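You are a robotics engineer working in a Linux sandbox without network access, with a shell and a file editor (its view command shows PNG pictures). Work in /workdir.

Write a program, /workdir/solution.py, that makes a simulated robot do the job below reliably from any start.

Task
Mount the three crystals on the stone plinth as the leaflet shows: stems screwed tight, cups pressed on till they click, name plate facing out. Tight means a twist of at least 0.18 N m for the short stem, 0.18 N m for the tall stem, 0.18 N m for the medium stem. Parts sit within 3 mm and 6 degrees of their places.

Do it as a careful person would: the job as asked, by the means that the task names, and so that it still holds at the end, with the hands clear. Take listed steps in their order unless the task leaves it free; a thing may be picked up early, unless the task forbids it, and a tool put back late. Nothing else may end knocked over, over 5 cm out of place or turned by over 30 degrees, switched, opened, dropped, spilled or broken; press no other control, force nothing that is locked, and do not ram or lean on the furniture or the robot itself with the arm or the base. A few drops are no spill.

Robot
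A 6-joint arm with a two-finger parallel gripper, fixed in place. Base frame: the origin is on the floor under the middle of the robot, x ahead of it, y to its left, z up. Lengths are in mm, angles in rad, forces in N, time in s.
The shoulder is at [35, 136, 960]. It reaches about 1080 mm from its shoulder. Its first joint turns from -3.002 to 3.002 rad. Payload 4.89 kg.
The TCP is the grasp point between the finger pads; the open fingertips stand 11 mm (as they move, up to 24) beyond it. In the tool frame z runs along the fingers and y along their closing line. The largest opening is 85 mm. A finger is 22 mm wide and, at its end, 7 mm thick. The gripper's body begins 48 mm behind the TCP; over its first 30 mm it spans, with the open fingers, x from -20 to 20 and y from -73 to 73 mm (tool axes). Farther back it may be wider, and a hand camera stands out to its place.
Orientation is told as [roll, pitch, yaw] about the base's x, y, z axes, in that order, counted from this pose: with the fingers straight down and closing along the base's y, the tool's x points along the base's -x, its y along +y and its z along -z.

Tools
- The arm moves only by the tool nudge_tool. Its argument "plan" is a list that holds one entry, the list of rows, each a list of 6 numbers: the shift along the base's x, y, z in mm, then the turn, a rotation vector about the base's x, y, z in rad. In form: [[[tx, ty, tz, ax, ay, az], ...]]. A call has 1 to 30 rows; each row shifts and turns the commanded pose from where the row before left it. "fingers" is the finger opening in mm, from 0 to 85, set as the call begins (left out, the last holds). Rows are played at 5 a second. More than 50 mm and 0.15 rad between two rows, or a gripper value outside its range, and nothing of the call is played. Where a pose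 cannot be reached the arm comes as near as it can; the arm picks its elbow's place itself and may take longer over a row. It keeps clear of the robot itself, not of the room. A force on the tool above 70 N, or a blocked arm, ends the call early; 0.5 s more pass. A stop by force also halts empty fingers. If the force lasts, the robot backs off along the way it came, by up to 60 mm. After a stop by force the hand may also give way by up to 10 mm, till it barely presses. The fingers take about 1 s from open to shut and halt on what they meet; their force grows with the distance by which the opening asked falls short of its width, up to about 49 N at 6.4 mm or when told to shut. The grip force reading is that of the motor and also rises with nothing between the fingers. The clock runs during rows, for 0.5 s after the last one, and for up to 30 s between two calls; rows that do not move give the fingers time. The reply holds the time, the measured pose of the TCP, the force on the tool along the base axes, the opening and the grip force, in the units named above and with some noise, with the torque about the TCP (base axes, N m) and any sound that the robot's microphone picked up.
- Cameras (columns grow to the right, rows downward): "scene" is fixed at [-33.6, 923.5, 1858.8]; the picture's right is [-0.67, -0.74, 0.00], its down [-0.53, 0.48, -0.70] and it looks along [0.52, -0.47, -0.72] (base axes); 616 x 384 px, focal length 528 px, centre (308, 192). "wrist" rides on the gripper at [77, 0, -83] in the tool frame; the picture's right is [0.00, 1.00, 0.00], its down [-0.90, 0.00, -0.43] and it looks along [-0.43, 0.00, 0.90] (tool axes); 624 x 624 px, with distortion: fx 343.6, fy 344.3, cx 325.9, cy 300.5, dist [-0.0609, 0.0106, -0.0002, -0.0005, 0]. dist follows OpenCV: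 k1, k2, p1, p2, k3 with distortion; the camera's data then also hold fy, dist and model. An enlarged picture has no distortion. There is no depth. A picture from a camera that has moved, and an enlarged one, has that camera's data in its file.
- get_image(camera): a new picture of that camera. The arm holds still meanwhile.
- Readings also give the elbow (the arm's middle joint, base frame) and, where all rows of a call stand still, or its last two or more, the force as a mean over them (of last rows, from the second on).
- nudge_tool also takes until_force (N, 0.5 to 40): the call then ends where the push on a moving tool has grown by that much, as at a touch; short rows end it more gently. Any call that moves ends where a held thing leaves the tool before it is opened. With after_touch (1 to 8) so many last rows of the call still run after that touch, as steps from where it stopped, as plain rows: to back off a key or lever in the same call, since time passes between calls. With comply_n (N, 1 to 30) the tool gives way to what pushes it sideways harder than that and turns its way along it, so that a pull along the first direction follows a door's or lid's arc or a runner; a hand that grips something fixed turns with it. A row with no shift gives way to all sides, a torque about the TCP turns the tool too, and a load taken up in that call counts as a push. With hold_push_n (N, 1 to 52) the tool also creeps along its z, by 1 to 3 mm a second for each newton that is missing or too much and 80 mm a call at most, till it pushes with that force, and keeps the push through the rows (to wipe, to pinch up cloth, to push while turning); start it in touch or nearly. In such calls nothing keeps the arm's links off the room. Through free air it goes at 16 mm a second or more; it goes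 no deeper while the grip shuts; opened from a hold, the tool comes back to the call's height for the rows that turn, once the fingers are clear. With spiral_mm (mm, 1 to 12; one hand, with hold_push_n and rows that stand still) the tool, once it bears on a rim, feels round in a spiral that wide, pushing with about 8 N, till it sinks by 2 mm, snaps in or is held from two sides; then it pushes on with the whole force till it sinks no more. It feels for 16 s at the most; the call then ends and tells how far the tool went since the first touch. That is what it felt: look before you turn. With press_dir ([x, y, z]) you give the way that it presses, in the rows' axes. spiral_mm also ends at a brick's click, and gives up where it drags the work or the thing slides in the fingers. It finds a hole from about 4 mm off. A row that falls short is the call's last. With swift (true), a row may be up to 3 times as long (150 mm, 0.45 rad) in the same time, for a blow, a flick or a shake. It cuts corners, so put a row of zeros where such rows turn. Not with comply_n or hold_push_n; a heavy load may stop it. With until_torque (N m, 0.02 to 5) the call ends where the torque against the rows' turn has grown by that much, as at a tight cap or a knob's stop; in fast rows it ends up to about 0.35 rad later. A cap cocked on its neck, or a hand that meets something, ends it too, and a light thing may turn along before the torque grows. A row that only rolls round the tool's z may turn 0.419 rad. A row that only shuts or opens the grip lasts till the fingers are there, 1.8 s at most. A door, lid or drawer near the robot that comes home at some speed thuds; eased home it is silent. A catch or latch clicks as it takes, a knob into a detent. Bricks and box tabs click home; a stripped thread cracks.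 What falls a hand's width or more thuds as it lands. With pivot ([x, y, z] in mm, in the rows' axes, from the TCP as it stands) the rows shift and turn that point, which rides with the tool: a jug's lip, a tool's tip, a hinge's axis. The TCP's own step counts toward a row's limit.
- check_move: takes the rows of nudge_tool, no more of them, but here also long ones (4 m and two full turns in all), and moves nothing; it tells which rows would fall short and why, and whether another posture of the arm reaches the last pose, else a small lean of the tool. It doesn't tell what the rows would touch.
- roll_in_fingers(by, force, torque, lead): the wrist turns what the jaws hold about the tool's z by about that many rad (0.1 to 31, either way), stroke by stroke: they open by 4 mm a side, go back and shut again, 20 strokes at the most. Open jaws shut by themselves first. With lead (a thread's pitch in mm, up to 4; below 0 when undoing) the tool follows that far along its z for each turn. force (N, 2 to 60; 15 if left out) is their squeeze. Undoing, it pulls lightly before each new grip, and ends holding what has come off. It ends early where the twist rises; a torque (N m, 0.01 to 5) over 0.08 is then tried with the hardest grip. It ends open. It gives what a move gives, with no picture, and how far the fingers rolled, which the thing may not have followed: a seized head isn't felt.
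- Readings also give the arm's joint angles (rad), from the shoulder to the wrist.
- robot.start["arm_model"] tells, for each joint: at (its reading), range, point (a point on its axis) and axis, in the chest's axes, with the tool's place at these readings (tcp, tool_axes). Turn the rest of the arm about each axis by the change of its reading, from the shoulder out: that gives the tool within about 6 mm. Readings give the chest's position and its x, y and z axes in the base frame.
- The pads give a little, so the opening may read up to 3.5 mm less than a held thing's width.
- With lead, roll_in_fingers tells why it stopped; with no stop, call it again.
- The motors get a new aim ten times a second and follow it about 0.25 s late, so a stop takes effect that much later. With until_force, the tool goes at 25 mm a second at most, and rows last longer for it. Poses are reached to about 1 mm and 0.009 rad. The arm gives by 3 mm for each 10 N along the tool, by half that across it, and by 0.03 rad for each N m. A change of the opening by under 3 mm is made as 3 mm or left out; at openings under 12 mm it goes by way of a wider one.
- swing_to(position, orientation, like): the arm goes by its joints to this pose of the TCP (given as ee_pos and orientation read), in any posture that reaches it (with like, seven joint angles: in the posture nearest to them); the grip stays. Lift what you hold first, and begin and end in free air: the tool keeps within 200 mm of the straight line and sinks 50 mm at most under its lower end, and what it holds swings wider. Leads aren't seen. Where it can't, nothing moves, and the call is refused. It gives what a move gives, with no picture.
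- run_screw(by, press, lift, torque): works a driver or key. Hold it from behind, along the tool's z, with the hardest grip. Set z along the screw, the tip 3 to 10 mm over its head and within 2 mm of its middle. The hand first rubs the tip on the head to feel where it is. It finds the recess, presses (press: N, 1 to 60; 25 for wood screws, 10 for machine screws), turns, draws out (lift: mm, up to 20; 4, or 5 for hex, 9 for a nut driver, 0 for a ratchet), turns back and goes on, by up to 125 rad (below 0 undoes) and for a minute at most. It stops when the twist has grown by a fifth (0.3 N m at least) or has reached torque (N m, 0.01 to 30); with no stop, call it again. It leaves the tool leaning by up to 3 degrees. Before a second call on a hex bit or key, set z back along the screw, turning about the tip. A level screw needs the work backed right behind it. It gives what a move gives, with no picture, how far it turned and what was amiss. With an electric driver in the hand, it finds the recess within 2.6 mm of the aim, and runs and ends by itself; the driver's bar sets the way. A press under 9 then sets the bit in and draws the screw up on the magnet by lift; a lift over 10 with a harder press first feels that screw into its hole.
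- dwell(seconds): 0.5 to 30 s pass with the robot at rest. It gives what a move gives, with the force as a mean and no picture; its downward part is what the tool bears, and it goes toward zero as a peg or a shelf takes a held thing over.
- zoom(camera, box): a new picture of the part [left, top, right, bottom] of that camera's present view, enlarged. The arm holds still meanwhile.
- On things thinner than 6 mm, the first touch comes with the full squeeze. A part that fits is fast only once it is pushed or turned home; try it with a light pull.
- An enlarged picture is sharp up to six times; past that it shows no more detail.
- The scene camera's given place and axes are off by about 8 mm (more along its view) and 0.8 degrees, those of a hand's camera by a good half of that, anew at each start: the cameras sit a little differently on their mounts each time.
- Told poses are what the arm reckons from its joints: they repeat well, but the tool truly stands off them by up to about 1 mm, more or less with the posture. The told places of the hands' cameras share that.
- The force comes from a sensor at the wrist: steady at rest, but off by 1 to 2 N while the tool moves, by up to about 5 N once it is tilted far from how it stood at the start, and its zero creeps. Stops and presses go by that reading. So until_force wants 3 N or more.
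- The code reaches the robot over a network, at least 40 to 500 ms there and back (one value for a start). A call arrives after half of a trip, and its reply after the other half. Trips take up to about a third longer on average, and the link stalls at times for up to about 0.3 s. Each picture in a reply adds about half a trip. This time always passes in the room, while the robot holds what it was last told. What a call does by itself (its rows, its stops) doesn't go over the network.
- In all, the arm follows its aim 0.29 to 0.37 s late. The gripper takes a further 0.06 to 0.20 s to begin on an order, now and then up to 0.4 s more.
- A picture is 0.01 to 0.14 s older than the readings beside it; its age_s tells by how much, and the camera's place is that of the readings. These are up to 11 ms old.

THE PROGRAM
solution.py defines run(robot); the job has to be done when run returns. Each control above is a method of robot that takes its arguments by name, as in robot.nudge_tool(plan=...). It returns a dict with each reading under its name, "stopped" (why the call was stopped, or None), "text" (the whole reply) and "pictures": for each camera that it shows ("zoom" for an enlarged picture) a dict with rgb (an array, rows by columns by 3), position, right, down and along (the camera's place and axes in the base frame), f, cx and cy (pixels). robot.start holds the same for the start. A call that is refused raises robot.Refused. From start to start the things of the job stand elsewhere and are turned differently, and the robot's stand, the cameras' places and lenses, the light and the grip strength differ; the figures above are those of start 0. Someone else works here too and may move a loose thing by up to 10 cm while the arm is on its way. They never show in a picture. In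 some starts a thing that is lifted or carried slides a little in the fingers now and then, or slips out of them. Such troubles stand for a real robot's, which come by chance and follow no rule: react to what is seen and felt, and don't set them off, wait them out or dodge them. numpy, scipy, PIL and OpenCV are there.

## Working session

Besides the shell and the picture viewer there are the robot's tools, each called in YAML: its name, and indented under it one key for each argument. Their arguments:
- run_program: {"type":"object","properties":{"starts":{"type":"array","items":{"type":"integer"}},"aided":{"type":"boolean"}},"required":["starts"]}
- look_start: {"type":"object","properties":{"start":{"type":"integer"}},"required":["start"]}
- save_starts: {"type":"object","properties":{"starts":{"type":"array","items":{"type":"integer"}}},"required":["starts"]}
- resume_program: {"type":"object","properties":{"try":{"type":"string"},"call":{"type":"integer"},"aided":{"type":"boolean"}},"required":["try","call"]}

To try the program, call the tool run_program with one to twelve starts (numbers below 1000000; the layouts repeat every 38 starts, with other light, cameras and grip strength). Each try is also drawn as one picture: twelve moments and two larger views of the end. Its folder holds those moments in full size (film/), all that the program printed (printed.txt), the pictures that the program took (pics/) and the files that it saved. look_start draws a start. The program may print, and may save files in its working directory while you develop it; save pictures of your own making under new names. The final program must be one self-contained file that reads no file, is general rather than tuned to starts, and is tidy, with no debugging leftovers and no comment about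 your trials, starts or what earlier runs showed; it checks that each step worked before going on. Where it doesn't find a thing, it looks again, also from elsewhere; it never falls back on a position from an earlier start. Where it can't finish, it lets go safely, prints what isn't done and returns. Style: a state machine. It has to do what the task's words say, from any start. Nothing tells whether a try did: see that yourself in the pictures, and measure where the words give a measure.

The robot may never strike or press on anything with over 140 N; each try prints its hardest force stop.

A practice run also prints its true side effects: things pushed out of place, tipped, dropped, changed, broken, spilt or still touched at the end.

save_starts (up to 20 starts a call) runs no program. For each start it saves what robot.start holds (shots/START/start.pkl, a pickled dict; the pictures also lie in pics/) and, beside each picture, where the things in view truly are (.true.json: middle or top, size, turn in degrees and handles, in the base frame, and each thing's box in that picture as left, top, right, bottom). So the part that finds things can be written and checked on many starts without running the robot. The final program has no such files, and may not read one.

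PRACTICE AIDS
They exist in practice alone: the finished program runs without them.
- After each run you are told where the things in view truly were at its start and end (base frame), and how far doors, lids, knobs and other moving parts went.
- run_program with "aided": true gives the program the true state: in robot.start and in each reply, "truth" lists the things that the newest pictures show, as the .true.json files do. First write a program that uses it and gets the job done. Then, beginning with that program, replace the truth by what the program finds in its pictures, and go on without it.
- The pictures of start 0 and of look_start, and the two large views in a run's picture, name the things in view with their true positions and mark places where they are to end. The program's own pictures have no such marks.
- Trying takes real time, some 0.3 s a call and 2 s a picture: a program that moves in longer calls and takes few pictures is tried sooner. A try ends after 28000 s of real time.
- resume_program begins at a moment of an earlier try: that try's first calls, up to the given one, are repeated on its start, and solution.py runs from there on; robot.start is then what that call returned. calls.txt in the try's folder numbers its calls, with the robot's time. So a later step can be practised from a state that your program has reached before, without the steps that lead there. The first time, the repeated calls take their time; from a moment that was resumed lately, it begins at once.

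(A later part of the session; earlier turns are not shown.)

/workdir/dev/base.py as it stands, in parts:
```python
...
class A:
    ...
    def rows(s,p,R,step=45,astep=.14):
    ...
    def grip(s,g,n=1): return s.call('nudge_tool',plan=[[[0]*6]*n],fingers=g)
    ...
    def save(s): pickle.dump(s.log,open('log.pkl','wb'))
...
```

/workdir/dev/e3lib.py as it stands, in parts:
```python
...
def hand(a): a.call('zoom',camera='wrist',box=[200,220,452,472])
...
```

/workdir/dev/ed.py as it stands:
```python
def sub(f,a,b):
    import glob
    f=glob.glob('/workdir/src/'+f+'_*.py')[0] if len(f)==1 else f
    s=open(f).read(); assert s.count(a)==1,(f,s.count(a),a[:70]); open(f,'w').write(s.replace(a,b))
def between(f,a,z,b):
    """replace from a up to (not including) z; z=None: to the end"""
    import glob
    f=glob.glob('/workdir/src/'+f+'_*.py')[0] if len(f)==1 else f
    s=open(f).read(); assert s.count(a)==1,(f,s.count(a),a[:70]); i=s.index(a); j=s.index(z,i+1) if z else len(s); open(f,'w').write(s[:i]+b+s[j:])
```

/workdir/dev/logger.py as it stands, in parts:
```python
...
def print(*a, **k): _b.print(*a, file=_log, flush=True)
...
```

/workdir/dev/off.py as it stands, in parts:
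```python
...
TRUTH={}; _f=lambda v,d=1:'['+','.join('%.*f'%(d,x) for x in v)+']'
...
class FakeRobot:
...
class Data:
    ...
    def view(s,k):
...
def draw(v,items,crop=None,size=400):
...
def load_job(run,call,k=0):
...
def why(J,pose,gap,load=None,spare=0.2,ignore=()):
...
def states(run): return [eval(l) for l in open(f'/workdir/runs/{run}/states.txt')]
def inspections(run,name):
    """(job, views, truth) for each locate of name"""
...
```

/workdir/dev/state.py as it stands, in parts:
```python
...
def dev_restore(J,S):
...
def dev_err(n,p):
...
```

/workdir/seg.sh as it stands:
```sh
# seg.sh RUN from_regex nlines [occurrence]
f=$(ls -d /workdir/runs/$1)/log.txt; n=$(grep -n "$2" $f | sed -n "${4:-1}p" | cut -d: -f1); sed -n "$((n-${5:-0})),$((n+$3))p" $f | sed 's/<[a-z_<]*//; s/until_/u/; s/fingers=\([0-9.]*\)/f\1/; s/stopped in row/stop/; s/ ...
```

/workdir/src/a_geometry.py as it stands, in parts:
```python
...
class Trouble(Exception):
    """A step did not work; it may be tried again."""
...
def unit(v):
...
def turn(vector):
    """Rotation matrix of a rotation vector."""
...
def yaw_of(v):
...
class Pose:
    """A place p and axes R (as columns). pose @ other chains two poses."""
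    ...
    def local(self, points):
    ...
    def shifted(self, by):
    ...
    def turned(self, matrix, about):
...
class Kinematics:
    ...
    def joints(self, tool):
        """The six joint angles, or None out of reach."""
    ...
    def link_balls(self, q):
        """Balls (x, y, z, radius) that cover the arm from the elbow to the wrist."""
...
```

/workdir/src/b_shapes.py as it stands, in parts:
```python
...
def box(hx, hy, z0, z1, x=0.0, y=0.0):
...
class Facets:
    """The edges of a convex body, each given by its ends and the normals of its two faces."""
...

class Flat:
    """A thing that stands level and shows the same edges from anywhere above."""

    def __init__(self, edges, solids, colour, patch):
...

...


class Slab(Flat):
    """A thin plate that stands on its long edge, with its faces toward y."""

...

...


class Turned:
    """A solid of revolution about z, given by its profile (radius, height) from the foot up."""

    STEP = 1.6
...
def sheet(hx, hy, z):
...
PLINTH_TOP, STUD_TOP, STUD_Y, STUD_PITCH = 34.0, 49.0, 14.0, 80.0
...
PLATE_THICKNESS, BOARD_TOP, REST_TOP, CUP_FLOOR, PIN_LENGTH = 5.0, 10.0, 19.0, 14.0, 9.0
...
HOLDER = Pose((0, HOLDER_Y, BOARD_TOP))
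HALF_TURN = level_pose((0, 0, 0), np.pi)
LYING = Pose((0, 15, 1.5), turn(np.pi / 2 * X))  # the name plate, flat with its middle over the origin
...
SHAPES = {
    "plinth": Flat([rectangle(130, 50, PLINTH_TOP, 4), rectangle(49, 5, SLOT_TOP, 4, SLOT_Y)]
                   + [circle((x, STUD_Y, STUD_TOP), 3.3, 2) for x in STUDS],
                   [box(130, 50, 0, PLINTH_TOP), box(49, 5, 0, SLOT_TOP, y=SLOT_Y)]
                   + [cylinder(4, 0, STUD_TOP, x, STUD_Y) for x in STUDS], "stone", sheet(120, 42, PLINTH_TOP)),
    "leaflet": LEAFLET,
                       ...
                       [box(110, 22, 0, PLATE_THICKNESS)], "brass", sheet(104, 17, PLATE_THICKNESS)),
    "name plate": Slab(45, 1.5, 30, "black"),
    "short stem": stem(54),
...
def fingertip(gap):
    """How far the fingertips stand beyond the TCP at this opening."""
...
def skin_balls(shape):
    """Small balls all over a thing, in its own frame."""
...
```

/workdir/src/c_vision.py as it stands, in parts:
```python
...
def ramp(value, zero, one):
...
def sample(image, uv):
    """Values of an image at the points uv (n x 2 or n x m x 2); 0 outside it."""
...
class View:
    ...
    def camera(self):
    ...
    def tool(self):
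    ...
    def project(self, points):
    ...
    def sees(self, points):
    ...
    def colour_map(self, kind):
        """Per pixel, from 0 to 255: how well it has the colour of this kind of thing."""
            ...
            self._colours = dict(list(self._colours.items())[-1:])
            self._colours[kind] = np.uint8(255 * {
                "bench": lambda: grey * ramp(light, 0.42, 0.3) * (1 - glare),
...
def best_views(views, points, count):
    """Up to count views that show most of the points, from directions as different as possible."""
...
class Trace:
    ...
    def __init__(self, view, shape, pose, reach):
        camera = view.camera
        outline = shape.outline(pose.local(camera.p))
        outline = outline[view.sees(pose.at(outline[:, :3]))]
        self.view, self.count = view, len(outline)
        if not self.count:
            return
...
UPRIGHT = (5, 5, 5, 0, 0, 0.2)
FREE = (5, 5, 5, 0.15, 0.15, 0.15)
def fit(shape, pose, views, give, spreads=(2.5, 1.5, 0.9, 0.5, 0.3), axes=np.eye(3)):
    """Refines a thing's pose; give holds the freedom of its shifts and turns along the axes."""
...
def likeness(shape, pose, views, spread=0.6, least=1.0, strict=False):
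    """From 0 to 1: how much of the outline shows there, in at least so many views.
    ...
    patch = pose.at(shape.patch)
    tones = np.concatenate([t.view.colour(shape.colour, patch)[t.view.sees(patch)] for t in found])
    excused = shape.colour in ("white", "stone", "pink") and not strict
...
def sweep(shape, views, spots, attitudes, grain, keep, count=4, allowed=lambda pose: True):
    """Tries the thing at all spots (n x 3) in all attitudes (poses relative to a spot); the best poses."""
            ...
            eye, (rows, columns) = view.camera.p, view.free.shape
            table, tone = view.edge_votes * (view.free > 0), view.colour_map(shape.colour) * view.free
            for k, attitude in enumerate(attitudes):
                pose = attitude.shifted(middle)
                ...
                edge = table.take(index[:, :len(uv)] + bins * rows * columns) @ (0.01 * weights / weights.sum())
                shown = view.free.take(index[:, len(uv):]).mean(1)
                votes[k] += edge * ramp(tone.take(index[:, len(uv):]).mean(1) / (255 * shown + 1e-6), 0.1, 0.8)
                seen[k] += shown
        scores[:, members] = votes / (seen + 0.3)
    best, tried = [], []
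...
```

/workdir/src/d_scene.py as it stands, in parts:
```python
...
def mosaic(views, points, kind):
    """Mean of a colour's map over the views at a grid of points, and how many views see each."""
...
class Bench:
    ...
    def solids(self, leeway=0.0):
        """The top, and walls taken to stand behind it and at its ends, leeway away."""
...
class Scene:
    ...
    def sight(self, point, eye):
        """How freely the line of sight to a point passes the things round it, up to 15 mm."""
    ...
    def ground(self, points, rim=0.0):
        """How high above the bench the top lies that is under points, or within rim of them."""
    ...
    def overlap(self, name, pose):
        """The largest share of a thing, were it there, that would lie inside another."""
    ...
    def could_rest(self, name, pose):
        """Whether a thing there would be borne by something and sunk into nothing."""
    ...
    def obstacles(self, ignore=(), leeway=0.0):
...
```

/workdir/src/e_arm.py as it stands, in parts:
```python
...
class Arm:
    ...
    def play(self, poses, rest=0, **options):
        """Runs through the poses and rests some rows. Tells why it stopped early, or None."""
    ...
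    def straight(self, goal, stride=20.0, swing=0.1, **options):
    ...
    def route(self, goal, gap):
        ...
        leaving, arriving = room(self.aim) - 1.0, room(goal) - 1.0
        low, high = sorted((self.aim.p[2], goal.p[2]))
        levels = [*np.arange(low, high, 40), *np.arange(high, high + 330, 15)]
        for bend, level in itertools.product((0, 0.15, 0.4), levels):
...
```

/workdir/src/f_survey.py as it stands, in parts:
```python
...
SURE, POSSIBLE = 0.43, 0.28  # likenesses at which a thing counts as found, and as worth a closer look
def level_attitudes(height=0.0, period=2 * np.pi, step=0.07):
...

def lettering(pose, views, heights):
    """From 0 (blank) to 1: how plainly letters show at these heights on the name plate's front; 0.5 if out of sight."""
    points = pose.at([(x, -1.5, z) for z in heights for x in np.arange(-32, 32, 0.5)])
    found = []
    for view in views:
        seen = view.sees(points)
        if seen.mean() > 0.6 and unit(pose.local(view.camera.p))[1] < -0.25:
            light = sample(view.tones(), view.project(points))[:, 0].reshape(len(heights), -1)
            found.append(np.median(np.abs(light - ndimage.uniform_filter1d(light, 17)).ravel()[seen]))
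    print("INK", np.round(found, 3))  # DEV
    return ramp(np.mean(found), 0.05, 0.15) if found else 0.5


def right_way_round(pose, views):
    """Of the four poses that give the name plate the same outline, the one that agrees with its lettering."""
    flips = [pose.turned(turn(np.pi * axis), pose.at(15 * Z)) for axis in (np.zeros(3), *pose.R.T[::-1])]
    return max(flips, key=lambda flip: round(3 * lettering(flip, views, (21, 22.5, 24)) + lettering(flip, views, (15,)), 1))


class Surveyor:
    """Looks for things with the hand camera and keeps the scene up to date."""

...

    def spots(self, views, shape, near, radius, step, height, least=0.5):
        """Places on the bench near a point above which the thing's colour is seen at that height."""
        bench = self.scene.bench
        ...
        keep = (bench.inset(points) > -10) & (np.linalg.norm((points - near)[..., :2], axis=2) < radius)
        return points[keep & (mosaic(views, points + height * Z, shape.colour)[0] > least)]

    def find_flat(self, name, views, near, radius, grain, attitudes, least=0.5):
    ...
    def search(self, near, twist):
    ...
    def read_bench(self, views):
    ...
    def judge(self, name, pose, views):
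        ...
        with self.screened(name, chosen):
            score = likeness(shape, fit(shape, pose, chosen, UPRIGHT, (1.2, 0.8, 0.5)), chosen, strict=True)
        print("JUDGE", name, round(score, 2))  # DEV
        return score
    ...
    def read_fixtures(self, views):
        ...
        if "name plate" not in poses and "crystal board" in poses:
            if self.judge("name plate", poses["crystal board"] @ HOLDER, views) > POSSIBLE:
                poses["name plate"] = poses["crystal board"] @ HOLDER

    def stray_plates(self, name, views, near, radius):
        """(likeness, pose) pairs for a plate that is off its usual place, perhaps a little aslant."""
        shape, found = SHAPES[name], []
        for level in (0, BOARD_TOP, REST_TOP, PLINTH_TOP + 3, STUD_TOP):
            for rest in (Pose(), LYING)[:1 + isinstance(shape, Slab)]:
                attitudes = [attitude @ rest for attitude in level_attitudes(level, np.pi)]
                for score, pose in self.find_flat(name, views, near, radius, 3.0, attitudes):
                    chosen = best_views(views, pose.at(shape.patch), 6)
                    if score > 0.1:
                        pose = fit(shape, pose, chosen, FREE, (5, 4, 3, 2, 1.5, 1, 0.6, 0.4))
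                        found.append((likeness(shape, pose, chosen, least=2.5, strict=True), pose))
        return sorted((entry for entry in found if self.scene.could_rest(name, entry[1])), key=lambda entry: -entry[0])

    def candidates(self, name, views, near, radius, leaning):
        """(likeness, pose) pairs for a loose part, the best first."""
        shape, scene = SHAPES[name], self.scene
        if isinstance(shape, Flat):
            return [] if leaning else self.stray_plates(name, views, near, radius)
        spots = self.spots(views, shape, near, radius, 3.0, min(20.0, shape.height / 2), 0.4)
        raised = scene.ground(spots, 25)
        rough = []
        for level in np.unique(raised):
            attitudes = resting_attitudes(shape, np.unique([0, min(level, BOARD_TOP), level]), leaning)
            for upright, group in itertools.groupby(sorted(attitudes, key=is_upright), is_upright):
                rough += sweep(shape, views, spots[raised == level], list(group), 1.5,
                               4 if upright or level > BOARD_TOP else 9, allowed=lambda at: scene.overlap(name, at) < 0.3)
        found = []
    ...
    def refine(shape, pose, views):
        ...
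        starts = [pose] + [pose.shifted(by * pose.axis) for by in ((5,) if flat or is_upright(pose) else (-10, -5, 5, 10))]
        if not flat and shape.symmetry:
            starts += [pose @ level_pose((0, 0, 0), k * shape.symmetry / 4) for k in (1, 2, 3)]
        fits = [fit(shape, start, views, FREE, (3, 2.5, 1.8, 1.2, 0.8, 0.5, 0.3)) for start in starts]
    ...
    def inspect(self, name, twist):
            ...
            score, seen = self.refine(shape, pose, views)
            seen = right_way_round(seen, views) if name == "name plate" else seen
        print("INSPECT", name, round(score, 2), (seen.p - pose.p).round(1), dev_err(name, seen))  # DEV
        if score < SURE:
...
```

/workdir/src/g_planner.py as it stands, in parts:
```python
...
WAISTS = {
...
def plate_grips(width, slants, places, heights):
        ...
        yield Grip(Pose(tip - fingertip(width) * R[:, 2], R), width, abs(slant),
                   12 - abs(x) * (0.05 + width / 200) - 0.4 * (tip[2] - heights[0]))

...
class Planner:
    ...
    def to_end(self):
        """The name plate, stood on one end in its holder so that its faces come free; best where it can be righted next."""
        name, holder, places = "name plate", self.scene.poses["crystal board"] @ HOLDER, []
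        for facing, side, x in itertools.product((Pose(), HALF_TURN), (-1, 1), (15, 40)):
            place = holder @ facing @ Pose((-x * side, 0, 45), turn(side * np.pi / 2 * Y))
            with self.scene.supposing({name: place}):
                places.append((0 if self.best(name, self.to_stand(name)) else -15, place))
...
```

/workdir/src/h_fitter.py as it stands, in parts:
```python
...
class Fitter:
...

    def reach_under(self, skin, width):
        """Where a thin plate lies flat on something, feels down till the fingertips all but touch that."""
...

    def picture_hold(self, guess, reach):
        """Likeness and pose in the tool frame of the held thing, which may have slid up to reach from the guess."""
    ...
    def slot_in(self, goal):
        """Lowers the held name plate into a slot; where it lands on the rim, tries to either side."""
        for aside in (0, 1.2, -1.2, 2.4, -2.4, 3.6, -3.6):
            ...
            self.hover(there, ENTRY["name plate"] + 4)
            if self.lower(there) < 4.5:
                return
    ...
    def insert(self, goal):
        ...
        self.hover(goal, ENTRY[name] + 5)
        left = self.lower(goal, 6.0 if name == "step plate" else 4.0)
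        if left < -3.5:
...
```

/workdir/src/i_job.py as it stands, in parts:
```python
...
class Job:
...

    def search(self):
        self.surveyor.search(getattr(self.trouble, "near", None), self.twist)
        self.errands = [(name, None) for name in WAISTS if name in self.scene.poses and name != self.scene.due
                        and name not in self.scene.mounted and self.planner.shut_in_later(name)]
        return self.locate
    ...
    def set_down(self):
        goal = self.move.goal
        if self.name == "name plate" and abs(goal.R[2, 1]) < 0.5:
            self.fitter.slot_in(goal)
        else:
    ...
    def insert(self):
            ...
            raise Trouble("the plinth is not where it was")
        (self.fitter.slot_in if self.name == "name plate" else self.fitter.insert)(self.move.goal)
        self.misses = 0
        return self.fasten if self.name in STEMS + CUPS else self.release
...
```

View /workdir/runs/022_start3/film.png

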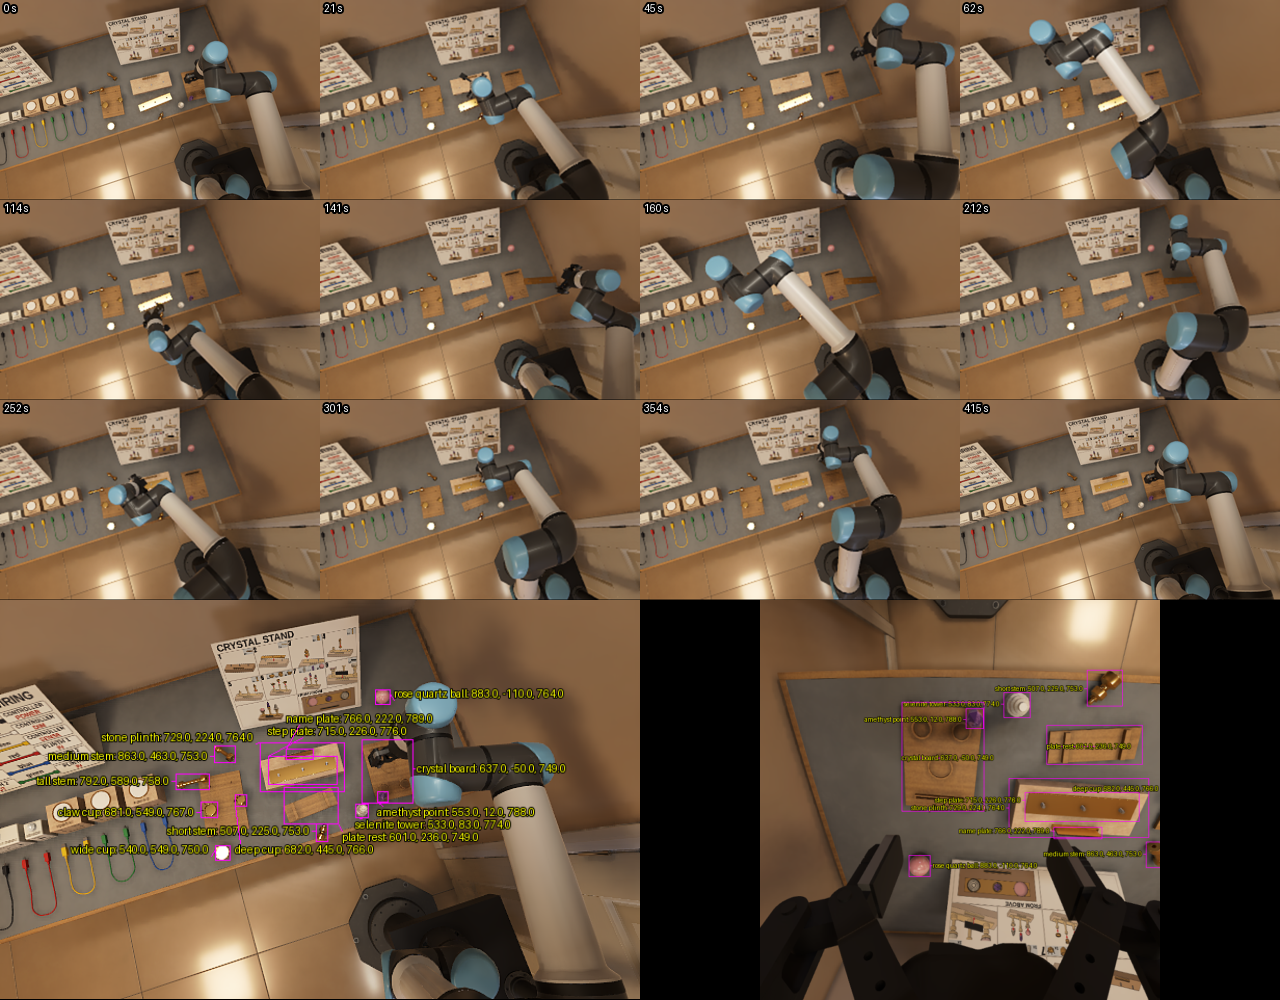

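```bash
cd /workdir && export OMP_NUM_THREADS=1 OPENBLAS_NUM_THREADS=1; cat > /tmp/t.py <<'EOF'
exec(open('/workdir/dev/off.py').read())
J=load_job('022_start3',146); arm=J.arm; b=J.scene.bench
print(why(J,arm.aim,3), b.low,b.high,yaw_of(b.frame.R[:,0])); B=arm.kinematics.link_balls(arm.kinematics.joints(arm.aim)); print(arm.kinematics.joints(arm.aim)); print((b.frame.local(B[:,:3])-[b.low[0],b.low[1],0]).round().T)
J=load_job('022_start1',[s['n'] for s in states('022_start1') if s['state']=='decide'][0]); n='step plate'; P=J.planner; sc=J.scene
print(sc.poses['plate rest'].local(sc.poses[n].p), sc.poses[n].p, sc.bench.level)
for h,m,g in itertools.islice(P.ranked_grips(n,sc.poses[n],P.to_mount(n)),6):
    t=sc.poses[n]@g.hand; print(round(h,1),round(m,1),g.hand.p,P.opening_for(t,44,sc.obstacles((n,)),sc.obstacles()),why(J,t,60,ignore=(n,)))
EOF
timeout 500 python /tmp/t.py; grep -h "leant\|blocked" runs/02[012]*/log.txt | grep '^#' | cut -c1-80,110-190 | head; for s in 1 4; do echo "--- $s"; sed -n '/Mounted: step/,$p' runs/022_start$s/log.txt | grep -E '^(Setback|MOVE|Mounted|INSPECT|LOWERED|UNDER|Not done|The cry)' | cut -c1-125 | head -24; done
```

```text
[(-20.3, 'bench', 'arm'), (37.6, 'bench', 'fingers')] [-231.56 -552.02] [ 467.89 1257.22] 0.0017440013019640543
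[-0.54  0.62  1.62  1.94  1.63  1.4 ]
[[  51.   14.  -24.  -62. -100. -138. -176. -213. -252. -290.   41.   75.   98.  120.  100.  161.]
 [  45.   68.   90.  113.  136.  158.  181.  204.  139.   75.   28.   83.  122.  160.  172.  135.]
 [ 325.  360.  394.  429.  463.  498.  532.  567.  567.  567.  325.  325.  325.  325.  332.  310.]]
[ 0.02 -0.04 19.42] [ 582.2  -256.86  759.56] 740.137
22.0 12.0 [ 0.    0.   20.08] (4, 60) [(9.3, 'plate rest', 'fingers'), (19.3, 'bench', 'fingers')]
22.0 12.0 [ 0.    0.   20.08] (4, 60) [(9.3, 'plate rest', 'fingers'), (19.3, 'bench', 'fingers')]
20.5 10.5 [ 0.    0.   23.78] (4, 60) [(13.0, 'plate rest', 'fingers'), (23.0, 'bench', 'fingers')]
20.5 10.5 [ 0.    0.   23.78] (4, 60) [(13.0, 'plate rest', 'fingers'), (23.0, 'bench', 'fingers')]
20.0 10.0 [ 0.    0.   25.08] (4, 60) [(14.3, 'plate rest', 'fingers'), (24.3, 'bench', 'fingers')]
20.0 10.0 [ 0.    0.   25.08] (4, 60) [(14.3, 'plate rest', 'fingers'), (24.3, 'bench', 'fingers')]
#146 t291 travel<carry 13 | [620.0,-194.0,804.2] [-0.302,-0.003,-1.929] F[0.6,-02.9/34 the forearm leant on something, up to 25 N; stops so far: 1; stopped in ro
--- 1
Mounted: step plate.
INSPECT name plate 0.91 [ 0.3 -0.4 -0.1] err[0.6,0.7,0.1] tilt 0/0 yaw-0.3
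MOVE name plate True w 3 slant 0 open 19 merit 18.6 [ 703. -409.  774.] 1.0
Setback: TEST DROP.
INSPECT name plate 0.21 [ 1.9  0.4 -2.2] err[91.2,136.6,21.9] tilt 0/90 yaw-179.3
Setback: the name plate is not where it was.
INSPECT name plate 0.93 [ 0.3 -0.4  0. ] err[1.3,0.3,0.6] tilt 91/90 yaw-0.3
MOVE name plate False w 30 slant 30 open 46 merit 7.9 [ 505. -500.  795.] 0.0
UNDER -0.2 [ 399.7 -657.9  766. ]
LOWERED name plate 0.0
INSPECT name plate 0.4 [ 1.6 -2.   3.8] err[0.4,0.4,4.4] tilt 92/90 yaw-9.4
Setback: the name plate is not where it was.
INSPECT name plate 0.42 [ 0.1 -0.3 -0.6] err[549.2,435.4,-38.0] tilt 16/90 yaw-4.9
Setback: the name plate is not where it was.
INSPECT name plate 0.39 [-1.4  1.4 -1.8] err[-22.0,-13.8,-30.8] tilt 7/90 yaw-89.1
Setback: the name plate is not where it was.
INSPECT name plate 0.45 [ 0.1  0.1 -1.3] err[550.3,436.9,-37.7] tilt 8/90 yaw-4.9
MOVE name plate False w 3 slant 53 open 6.6 merit -1.9 [864.  78. 740.] 1.0
Setback: the name plate is no longer where it was.
INSPECT name plate 0.42 [-0.2  0.3  0.2] err[550.3,437.5,-37.4] tilt 7/90 yaw-5.0
Setback: the name plate is not where it was.
INSPECT name plate 0.37 [-1.3  1.3 -1.2] err[-21.9,-13.7,-30.2] tilt 6/90 yaw-89.4
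Setback: the name plate is not where it was.
INSPECT name plate 0.42 [ 0.1  0.  -1.1] err[548.6,436.1,-38.3] tilt 16/90 yaw-5.0
--- 4
Mounted: step plate.
INSPECT name plate 0.85 [ 0.1 -0.1  0.3] err[-0.3,0.2,-0.5] tilt 0/0 yaw+0.1
MOVE name plate True w 3 slant 0 open 19 merit 20.0 [ 781. -204.  773.] 1.0
Setback: TEST DROP.
INSPECT name plate 0.46 [-1.5 -0.6 -1.2] err[107.7,-575.7,19.6] tilt 37/90 yaw-102.9
Setback: there is no way to take the name plate.
INSPECT name plate 0.59 [0.9 0.9 1.7] err[108.5,-574.9,21.4] tilt 37/90 yaw-102.9
Setback: there is no way to take the name plate.
INSPECT name plate 0.58 [ 1.  -0.1 -0.2] err[109.5,-574.9,21.2] tilt 37/90 yaw-102.9
Setback: there is no way to take the name plate.
INSPECT name plate 0.45 [ 0.3 -0.8 -1.4] err[109.9,-575.6,19.7] tilt 37/90 yaw-102.9
Setback: there is no way to take the name plate.
INSPECT name plate 0.6 [-2.4  0.9  1.2] err[107.5,-574.8,21.1] tilt 37/90 yaw-102.9
Setback: there is no way to take the name plate.
INSPECT name plate 0.59 [ 2.3 -0.9 -1.2] err[109.8,-575.6,19.8] tilt 37/90 yaw-102.9
Setback: there is no way to take the name plate.
INSPECT name plate 0.45 [ 0.4 -0.2 -0.4] err[110.2,-575.8,19.3] tilt 37/90 yaw-102.9
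Setback: there is no way to take the name plate.
INSPECT name plate 0.59 [1.9 1.1 1.9] err[112.1,-574.8,21.3] tilt 37/90 yaw-102.9
Setback: there is no way to take the name plate.
INSPECT name plate 0.58 [-0.3 -1.  -1.6] err[111.8,-575.7,19.7] tilt 37/90 yaw-102.9
Setback: there is no way to take the name plate.
INSPECT name plate 0.45 [-1.3 -0.   0.1] err[110.5,-575.7,19.7] tilt 37/90 yaw-102.9
Setback: there is no way to take the name plate.
```

```bash
cd /workdir && export OMP_NUM_THREADS=1 OPENBLAS_NUM_THREADS=1; cat >> dev/off.py <<'EOF'
def searches(run):
    D=Data('/workdir/runs/'+run); S=states(run)
    for a,b in zip(S,S[1:]):
        if a['state']=='search':
            def get(a=a,b=b):
                J=Job(FakeRobot(D.start)); dev_restore(J,a); D.arm.optics=J.arm.optics
                ks=[k for k,r in enumerate(D.rec) if a['n']<r['n']<=b['n']]
                TRUTH.update(D.rec[ks[-1]]['truth']); return J,[D.view(k) for k in ks],{k:Pose(*v) for k,v in b['poses'].items()}
            yield a,get
EOF
cat > /tmp/t.py <<'EOF'
exec(open('/workdir/dev/off.py').read())
n='name plate'; sh=SHAPES[n]; rows=[]
for run,k in (('022_start4',0),('022_start1',0),('022_start1',1)):
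    J,V,after=[g for a,g in searches(run) if a['name']==n][k]()
    c=np.array(TRUTH[n]['centre']); p=after[n]; print(run,c,dev_err(n,p))
    rows.append(np.hstack([draw(v,[],(c,80),230) for v in best_views(V,c+np.random.rand(9,3),4)]+[draw(v,[(n,p)],(p.at(sh.middle),80),230) for v in best_views(V,p.at(sh.patch),2)]))
w=max(r.shape[1] for r in rows)
Image.fromarray(np.vstack([np.pad(r,((0,0),(0,w-r.shape[1]),(0,0))) for r in rows])).save('/tmp/a.png')
EOF
timeout 500 python /tmp/t.py
```

```text
022_start4 [714. 231. 741.] err[109.1,-575.1,20.9] tilt 37/90 yaw-102.9
022_start1 [ 390. -667.  741.] err[89.3,136.2,24.1] tilt 0/90 yaw+0.7
022_start1 [ 390. -667.  741.] err[1.0,0.7,0.6] tilt 91/90 yaw+179.8
```

View /tmp/a.png

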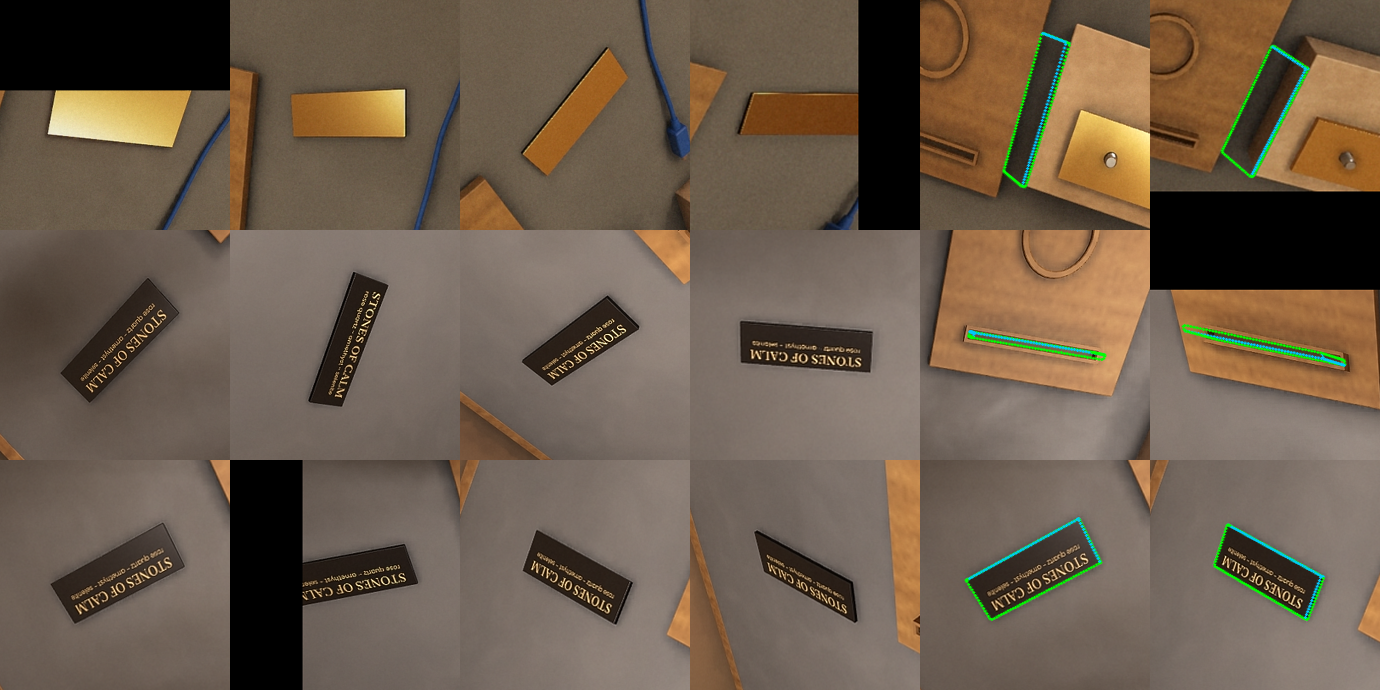

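```bash
cd /workdir && cat > /tmp/e.py <<'EOF'
exec(open('/workdir/dev/ed.py').read())
sub('b','''class Flat:
    """A thing that stands level and shows the same edges from anywhere above."""
''','''class Shape:
    """How a thing looks from an eye in its own frame: outline, colour and a patch of points that have that colour."""

    colour = None

    def colour_from(self, eye):
        return self.colour


class Flat(Shape):
    """A thing that stands level and shows the same edges from anywhere above."""
''')
sub('b','class Turned:','class Turned(Shape):')
between('b','class Slab(Flat):','class Turned','''class NamePlate(Flat):
    """A thin plate on its long edge. Its black front looks toward -y; its back is brass."""

    def __init__(self, hx, hy, height):
        sides = []
        for a, b, c in ((X, Y, Z), (Y, Z, X), (Z, X, Y)):
            for u, v in itertools.product((-b, b), (-c, c)):
                ends = (np.array([-a, a]) + u + v + Z) * [hx, hy, height / 2]
                sides.append((*ends, (u, v)))
        self.facets = Facets(sides, 2)
        super().__init__([self.facets.edges], [box(hx, hy, 0, height)], "black",
                         [(x, 0, height / 2 + z) for x, z, _ in sheet(hx - 3, height / 2 - 3, 0)])

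    def outline(self, eye):
        return self.facets.outline(eye)

    def colour_from(self, eye):
        return "brass" if unit(eye)[1] > 0.1 else "black"


''')
sub('b','Slab(45, 1.5, 30, "black")','NamePlate(45, 1.5, 30)')
sub('c','''        outline = shape.outline(pose.local(camera.p))
        outline = outline[view.sees(pose.at(outline[:, :3]))]
        self.view, self.count = view, len(outline)
''','''        outline = shape.outline(pose.local(camera.p))
        outline = outline[view.sees(pose.at(outline[:, :3]))]
        self.view, self.count, self.colour = view, len(outline), shape.colour_from(pose.local(camera.p))
''')
sub('c','t.view.colour(shape.colour, patch)','t.view.colour(t.colour, patch)')
sub('c','''            table, tone = view.edge_votes * (view.free > 0), view.colour_map(shape.colour) * view.free
''','''            table = view.edge_votes * (view.free > 0)
''')
sub('c','''                shown = view.free.take(index[:, len(uv):]).mean(1)
                votes[k] += edge * ramp(tone.take(index[:, len(uv):]).mean(1) / (255 * shown + 1e-6), 0.1, 0.8)
''','''                shown = view.free.take(index[:, len(uv):]).mean(1)
                tone = view.colour_map(shape.colour_from(pose.local(eye))).take(index[:, len(uv):]).mean(1)
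                votes[k] += edge * ramp(tone / (255 * shown + 1e-6), 0.1, 0.8)
''')
sub('c','self._colours[kind] = np.uint8(255 * {','self._colours[kind] = self.free * np.uint8(255 * {')
sub('f','''    def spots(self, views, shape, near, radius, step, height, least=0.5):
        """Places on the bench near a point above which the thing's colour is seen at that height."""''','''    def spots(self, views, shape, near, radius, step, height, least=0.5):
        """Places on the bench near a point above which one of the thing's colours is seen at that height."""''')
sub('f','''        return points[keep & (mosaic(views, points + height * Z, shape.colour)[0] > least)]
''','''        tone = sum(mosaic(views, points + height * Z, kind)[0] for kind in {shape.colour_from(Y), shape.colour_from(-Y)})
        return points[keep & (tone > least)]
''')
between('f','def lettering(','class Surveyor','''def lettering(pose, views, heights):
    """From 0 (blank) to 1: how plainly letters show at these heights on the name plate's front; 0.5 if out of sight."""
    points = pose.at([(x, -1.5, z) for z in heights for x in np.arange(-32, 32, 0.5)])
    found = []
    for view in views:
        seen = view.sees(points)
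        if seen.mean() > 0.6 and unit(pose.local(view.camera.p))[1] < -0.25:
            light = np.log(sample(view.rgb, view.project(points)).mean(1) + 12).reshape(len(heights), -1)
            ripple = ndimage.uniform_filter1d(light, 3) - ndimage.uniform_filter1d(light, 17)
            found.append(np.median(np.abs(ripple.ravel()[seen])))
    return ramp(np.mean(found), 0.05, 0.12) if found else 0.5


def read_name_plate(score, pose, views):
    """Turns a fit of the name plate so that its title line is at the top, and marks it down if its front is blank."""
    flips = pose, pose.turned(turn(np.pi * pose.R[:, 1]), pose.at(SHAPES["name plate"].middle))
    titles = [lettering(flip, views, (21, 22.5, 24)) for flip in flips]
    return score * min(1.0, 0.4 + 1.2 * max(titles)), flips[int(titles[1] > titles[0] + 0.2)]


''')
sub('f','''            seen = right_way_round(seen, views) if name == "name plate" else seen
''','''            if name == "name plate":
                score, seen = read_name_plate(score, seen, views)
''')
between('f','    def stray_plates(','    def candidates','''    def stray_plates(self, name, views, near, radius):
        """(likeness, pose) pairs for a plate that is off its usual place, perhaps aslant on something."""
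        shape, scene, rough, found = SHAPES[name], self.scene, [], []
        rests = [Pose()] if name == "step plate" else [LYING, LYING @ HALF_TURN]
        slopes = [(0, 0), (0.1, 0), (0.25, 0), (0, 0.4)] + [(0, 1.0), (0, np.pi / 2)] * (name == "name plate")
        for level in (0, BOARD_TOP, REST_TOP, PLINTH_TOP + 3, STUD_TOP):
            spots = self.spots(views, shape, near, radius, 6.0, level + 5)
            spots = spots[scene.ground(spots, 25) >= min(level, BOARD_TOP if level <= REST_TOP else PLINTH_TOP)]
            for rest, (pitch, roll) in itertools.product(rests, slopes):
                aslant = Pose(R=turn(pitch * Y + roll * X)) @ rest
                lift = level - aslant.at(skin_balls(shape)[:, :3])[:, 2].min()
                attitudes = [attitude @ aslant for attitude in level_attitudes(lift, np.pi * (1 + bool(pitch or roll)), 8 / shape.size)]
                rough += sweep(shape, views, spots, attitudes, 3.0, 4, 3, lambda at: scene.overlap(name, at) < 0.3)
        if name == "name plate" and "crystal board" in scene.poses:
            rough += ends_in(scene.poses["crystal board"] @ HOLDER, range(-30, 31, 10), (-0.2, -0.1, 0, 0.1, 0.2))[::2]
        for pose in rough:
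            chosen = best_views(views, pose.at(shape.patch), 6)
            pose = fit(shape, pose, chosen, FREE, (4, 3, 2, 1.5, 1))
            if likeness(shape, pose, chosen, 1.0, 2.5, strict=True) > 0.2:
                with self.screened(name, chosen):
                    pose = fit(shape, pose, chosen, FREE, (2, 1.5, 1, 0.6, 0.4))
                    entry = likeness(shape, pose, chosen, least=2.5, strict=True), pose
                    found.append(read_name_plate(*entry, chosen) if name == "name plate" else entry)
        return sorted((entry for entry in found if scene.could_rest(name, entry[1])), key=lambda entry: -entry[0])

''')
sub('f','''def lettering(''','''def ends_in(holder, offsets, leans=(0,)):
    """The poses of the name plate standing on one end in its holder, at these offsets along the slot."""
    return [holder @ facing @ Pose(R=turn(lean * X)) @ Pose((x - 15 * side, 0, 45), turn(side * np.pi / 2 * Y))
            for x, lean, facing, side in itertools.product(offsets, leans, (Pose(), HALF_TURN), (-1, 1))]


def lettering(''')
sub('g','''        name, holder, places = "name plate", self.scene.poses["crystal board"] @ HOLDER, []
        for facing, side, x in itertools.product((Pose(), HALF_TURN), (-1, 1), (15, 40)):
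            place = holder @ facing @ Pose((-x * side, 0, 45), turn(side * np.pi / 2 * Y))
''','''        name, places = "name plate", []
        for place in ends_in(self.scene.poses["crystal board"] @ HOLDER, (-22, 22)):
''')
sub('f','''        if not flat and shape.symmetry:
''','''        if isinstance(shape, NamePlate):
            foot = pose.at(shape.middle) - np.abs(pose.R[2]) @ shape.solids[0, 3:6] * Z
            starts += [pose.turned(turn(lean * np.cross(Z, pose.R[:, 1])), foot) for lean in (-0.2, -0.1, 0.1, 0.2)]
        if not flat and shape.symmetry:
''')
sub('f','''            if self.judge("name plate", poses["crystal board"] @ HOLDER, views) > POSSIBLE:
''','''            if self.judge("name plate", poses["crystal board"] @ HOLDER, views) > SURE:
''')
sub('f','''            score = likeness(shape, fit(shape, pose, chosen, UPRIGHT, (1.2, 0.8, 0.5)), chosen, strict=True)
''','''            pose = fit(shape, pose, chosen, UPRIGHT, (1.2, 0.8, 0.5))
            score = likeness(shape, pose, chosen, strict=True)
            if name == "name plate":
                score, _ = read_name_plate(score, pose, chosen)
''')
# route refuses goals inside things
sub('e','''        low, high = sorted((self.aim.p[2], goal.p[2]))
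''','''        if arriving < -3:
            raise Trouble("there is no room where the hand should go")
        low, high = sorted((self.aim.p[2], goal.p[2]))
''')
# plate grips
sub('g','12 - abs(x) * (0.05 + width / 200) - 0.4 * (tip[2] - heights[0]))','12 - abs(x) * (0.05 + width / 200) - 4 * abs(np.sin(slant)) - (0.3 + width / 20) * (height - heights[0]))')
sub('h','''        if isinstance(shape, Flat):
            self.reach_under(pose.at(skin_balls(shape)[:, :3]), move.grip.width)
''','''        if isinstance(shape, Flat) and move.grip.width > 20:
            self.reach_under(shape, pose, move.grip.width)
''')
between('h','    def reach_under','    def picture_hold','''    def reach_under(self, shape, pose, width):
        """Sinks the fingertips past a thin plate's underside, or till they all but touch what it lies on."""
        arm, centre, halves = self.arm, shape.solids[0, :3], shape.solids[0, 3:6]
        normal = pose.R[:, halves.argmin()] * np.sign(pose.R[2, halves.argmin()])
        corners = arm.tool.at([(x, 0, fingertip(width)) for x in (-11, 11)])
        short = np.min((corners - pose.at(centre)) @ normal) + halves.min()
        if short > 0:
            loose, growth = arm.force, fingertip(width) - fingertip(arm.gap)
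            arm.straight(arm.aim.shifted(-(short + growth + 2.5) * normal), stride=0.8, until_force=3.0)
            for _ in range(4):
                arm.play([], rest=2)
                push = (arm.force - loose) @ normal
                print("UNDER", round(short, 1), round(push, 1), arm.tool.p.round(1))  # DEV
                if push < 2:
                    break
                arm.play([arm.aim.shifted(0.3 * push * normal)])
            arm.play([arm.aim.shifted(0.6 * growth * abs(normal @ arm.tool.axis) * normal)])

''')
sub('i','''        (self.fitter.slot_in if self.name == "name plate" else self.fitter.insert)(self.move.goal)
''','''        self.fitter.insert(self.move.goal)
''')
sub('i','''abs(goal.R[2, 1]) < 0.5:
''','''abs(goal.R[2, 0]) > 0.9:
''')
sub('h','''"""Lowers the held name plate into a slot; where it lands on the rim, tries to either side."""''','''"""Lowers an end of the held name plate into its holder; where it lands on the rim, tries to either side."""''')
sub('h','if self.lower(there) < 4.5:','if self.lower(there, 6.0) < 4:')
sub('h','''6.0 if name == "step plate" else 4.0)''','''4.0 if name in WAISTS else 6.0)''')
# the lost part is sought afresh
sub('i','''    def search(self):
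''','''    def search(self):
        if self.name not in self.scene.mounted:
            self.scene.poses.pop(self.name, None)
''')
EOF
python /tmp/e.py && python build.py dev && export OMP_NUM_THREADS=1 OPENBLAS_NUM_THREADS=1 && cat > dev/o9.py <<'EOF'
exec(open('/workdir/dev/off.py').read())
import builtins
run=sys.argv[1]; last=None
for a,g in searches(run):
    n=a['name']
    if not n: continue
    J,V,after=g(); c=tuple(TRUTH[n]['centre'])
    if c==last and len(sys.argv)<3: continue
    last=c; J.scene.poses.pop(n,None); t=time.time(); out=[]
    print=lambda *x,**k: out.append(' '.join(map(str,x))) if x[0] in('PARTS','FLAT') else None
    J.surveyor.read_bench(V)
    builtins.print(run[4:],a['n'],n,np.round(c),n in J.scene.poses and dev_err(n,J.scene.poses[n]),' '.join(out).replace('np.float64','')[-70:],'%.0fs'%(time.time()-t),flush=True)
EOF
(timeout 570 python dev/o9.py 022_start1 > /tmp/o1 2>&1 & (timeout 570 python dev/o9.py 022_start2; timeout 300 python dev/o9.py 022_start4) > /tmp/o2 2>&1; wait); cat /tmp/o1 /tmp/o2
```

```text
start1 69 step plate [ 591. -260.  761.] err[0.4,0.6,0.6] tilt 0/0 yaw+179.8 5, 0.5, 0.5, 0.46, 0.42, 0.39, 0.36, 0.36] FLAT plate rest [] PARTS {} 3s
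start1 124 step plate [ 623. -268.  755.] err[-294.9,-74.6,6.6] tilt 0/25 yaw+151.0  0.42, 0.41, 0.39, 0.39, 0.35, 0.34, 0.34] FLAT plate rest [] PARTS {} 3s
start1 220 step plate [ 377. -659.  748.] err[7.7,373.1,13.6] tilt 0/3 yaw+151.0  0.39, 0.38, 0.37, 0.26, 0.25, 0.22, 0.19] FLAT plate rest [] PARTS {} 2s
start1 424 name plate [ 390. -667.  741.] err[1.0,0.7,0.8] tilt 92/90 yaw-0.3 eg board [] FLAT step plate [] FLAT plate rest [] PARTS {'name': 0.84} 34s
start1 530 name plate [ 501. -517.  794.] err[-142.7,183.9,-38.2] tilt 175/90 yaw-94.5 eg board [] FLAT step plate [] FLAT plate rest [] PARTS {'name': 0.69} 38s
start1 811 name plate [ 481. -516.  797.] err[-123.2,182.4,-42.4] tilt 175/105 yaw+29.9 eg board [] FLAT step plate [] FLAT plate rest [] PARTS {'name': 0.74} 38s
start2 69 step plate [536. -21. 761.] err[0.2,0.5,-0.6] tilt 0/0 yaw-179.7 , 0.49, 0.48, 0.48, 0.44, 0.39, 0.33, 0.0] FLAT plate rest [] PARTS {} 3s
start2 123 step plate [877. 147. 760.] err[-0.0,0.5,0.4] tilt 0/9 yaw-178.7  0.34, 0.34, 0.34, 0.29, 0.28] FLAT plate rest [] PARTS {'deep': 0.35} 22s
start2 178 step plate [865. 138. 759.] err[-0.8,1.2,1.4] tilt 0/9 yaw-178.8  0.35, 0.34, 0.33, 0.32, 0.31] FLAT plate rest [] PARTS {'deep': 0.28} 24s
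start2 233 step plate [849. 127. 742.] err[-374.3,-223.6,18.4] tilt 0/0 yaw+160.0 0.26, 0.22, 0.21] FLAT plate rest [] PARTS {'shor': 0.42, 'deep': 0.5} 43s
start2 438 step plate [846. 108. 742.] err[-371.4,-204.7,18.4] tilt 0/0 yaw+162.0  0.35, 0.23, 0.23, 0.19, 0.18] FLAT plate rest [] PARTS {'shor': 0.42} 40s
start2 648 step plate [871.  51. 742.] err[-395.9,-18.7,18.4] tilt 0/0 yaw+166.1 1, 0.4, 0.4, 0.39, 0.39, 0.38, 0.36, 0.34] FLAT plate rest [] PARTS {} 3s
start4 78 step plate [729. 228. 752.] err[-2.0,0.6,8.7] tilt 0/5 yaw-179.4  0.42, 0.39, 0.38, 0.38, 0.37, 0.27, 0.17] FLAT plate rest [] PARTS {} 4s
start4 129 step plate [745. 157. 756.] err[-0.7,0.3,4.7] tilt 0/10 yaw-179.4 47, 0.38, 0.37, 0.35, 0.34, 0.3, 0.3, 0.1] FLAT plate rest [] PARTS {} 3s
start4 220 step plate [776. 153. 753.] err[-0.7,-0.1,7.7] tilt 0/5 yaw-179.4  0.33, 0.32, 0.32, 0.27, 0.24] FLAT plate rest [] PARTS {'medi': 0.57} 12s
start4 342 name plate [714. 231. 741.] err[-0.9,0.5,0.3] tilt 92/90 yaw+179.7  [] FLAT plate rest [] PARTS {'shor': 0.43, 'medi': 0.53, 'name': 0.8} 81s
```

```bash
cd /workdir && export OMP_NUM_THREADS=1 OPENBLAS_NUM_THREADS=1; for f in runs/02*/log.txt; do grep -m1 "FLAT step plate" $f | cut -c17-27; done | tr '\n' ' '; cat > /tmp/t.py <<'EOF'
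exec(open('/workdir/dev/off.py').read())
ims=[];n='name plate';sh=SHAPES[n]
J,V=list(itertools.islice(inspections('022_start1',n),4))[3]
p=J.scene.poses[n]
with J.surveyor.screened(n,V):
    s,q=J.surveyor.refine(sh,p,V); s2,q=read_name_plate(s,q,V)
    print(s,s2,dev_err(n,q),[round(likeness(sh,q,[v],0.6,0.01),2) for v in V],[unit(q.local(v.camera.p)).round(2) for v in V])
Image.fromarray(np.hstack([draw(v,[(n,q)],(q.at(sh.middle),70),420) for v in V])).save('/tmp/a.png')
EOF
timeout 500 python /tmp/t.py;  ./seg.sh 022_start1 'UNDER' 24 1 4 | cut -c1-150
```

```text
[0.86, 0.54 [0.67, 0.42 [0.86, 0.59 [0.82, 0.53 [0.79, 0.54 [0.81, 0.53 [0.86, 0.53 [0.66, 0.43 [0.86, 0.59 [0.82, 0.81 [0.81, 0.49 [0.8, 0.53, [0.79, 0.55 [0.83, 0.51 [0.83, 0.52 [0.77, 0.77 [0.83, 0.53 0.9287533758842957 0.9287533758842957 err[1.3,0.1,0.6] tilt 90/90 yaw-0.5 [0.92, 0.93, 0.84] [array([-0.74, -0.67,  0.11]), array([-0.58, -0.55, -0.6 ]), array([-0.96, -0.  , -0.26])]
LAST LOOK name plate 0.4 0.93 err[1.3,0.3,0.6] tilt 91/90 yaw-0.3
#512 take 10 uforce=9.0| [399.8,-658.5,769.2] [-0.025,-0.518,-2.274] F[0.7,1.7,0.8] M[-0.16,0.09,0.04] g46.4/0 
#513 reach_under 8 uforce=3.0| [399.7,-658.2,765.1] [-0.025,-0.518,-2.274] F[0.4,1.4,1.1] M[-0.10,0.06,0.04] g46.4/0 stop 8: touch
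#514 reach_under 3 | [399.7,-657.9,766.0] [-0.026,-0.518,-2.274] F[0.3,1.2,0.6] M[-0.11,0.05,0.05] g46.4/0 
UNDER -0.2 [ 399.7 -657.9  766. ]
#515 fingers 1 f0.0| [400.0,-658.1,766.5] [-0.025,-0.518,-2.274] F[0.6,1.1,1.4] M[-0.09,0.08,0.03] g30.0/38 
#516 fingers 1 f0.0| [400.2,-658.1,766.9] [-0.025,-0.518,-2.274] F[0.9,1.0,1.9] M[-0.07,0.05,0.03] g30.0/39 
#517 pic290 picture_hold
HOLD name plate stay 0.81 0.3 slid 0.83 1.2 held: err[1.7,-0.1,-0.4] tilt 91/90 yaw-0.0 seen: err[1.6,-0.2,-0.2] tilt 91/90 yaw-0.0
#518 lift 5 uforce=16.0| [399.7,-658.2,790.1] [-0.025,-0.518,-2.274] F[0.6,1.3,-0.2] M[-0.13,0.08,0.02] g30.0/39 
== carry name plate (call 518, cpu 205, real 829)
#519 travel 27 | [475.8,-495.0,839.1] [-0.003,1.049,2.440] F[3.3,-2.6,2.1] M[0.37,0.51,0.01] g30.0/39 
#520 pic291 picture_hold
HOLD name plate stay 0.81 0.5 slid 0.86 2.1 held: err[1.1,-0.2,0.7] tilt 90/90 yaw-54.9 seen: err[0.6,0.0,0.4] tilt 90/90 yaw+50.3
== set_down name plate (call 520, cpu 205, real 837)
#521 hover 5 | [475.8,-495.5,821.9] [-0.002,1.049,2.440] F[3.3,-2.1,2.7] M[0.37,0.57,-0.02] g30.0/38 
#522 lower 14 uforce=4.0| [476.4,-495.9,807.6] [0.000,1.049,2.442] F[3.0,-1.7,3.6] M[0.31,0.56,-0.06] g30.0/39 stop 13: touch
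LOWERED name plate 0.0
#523 fingers 1 f43.0| [476.4,-495.9,807.6] [0.000,1.049,2.442] F[3.3,-1.8,3.2] M[0.34,0.58,-0.05] g42.8/0 
#524 let_go 5 | [446.3,-470.4,829.9] [0.000,1.051,2.442] F[3.4,-2.6,2.9] M[0.36,0.51,-0.01] g42.8/0 
== locate name plate (call 524, cpu 205, real 844)
#525 travel 19 f85.0| [391.4,-519.2,907.2] [0.536,0.227,-2.281] F[1.6,-1.7,0.7] M[0.18,0.25,0.09] g84.8/0 
#526 pic292 look_round
#527 travel 13 | [484.8,-447.2,931.3] [0.284,-0.673,-2.089] F[1.5,0.2,1.7] M[0.12,0.19,-0.15] g84.8/0 
#528 pic293 look_round
#529 travel 10 | [523.1,-556.7,937.4] [-0.302,-0.099,-1.939] F[0.1,1.1,0.0] M[-0.13,0.04,0.05] g84.8/0 
#530 pic294 look_round
INK [0.4   0.239]
INK [0.142 0.204]
```

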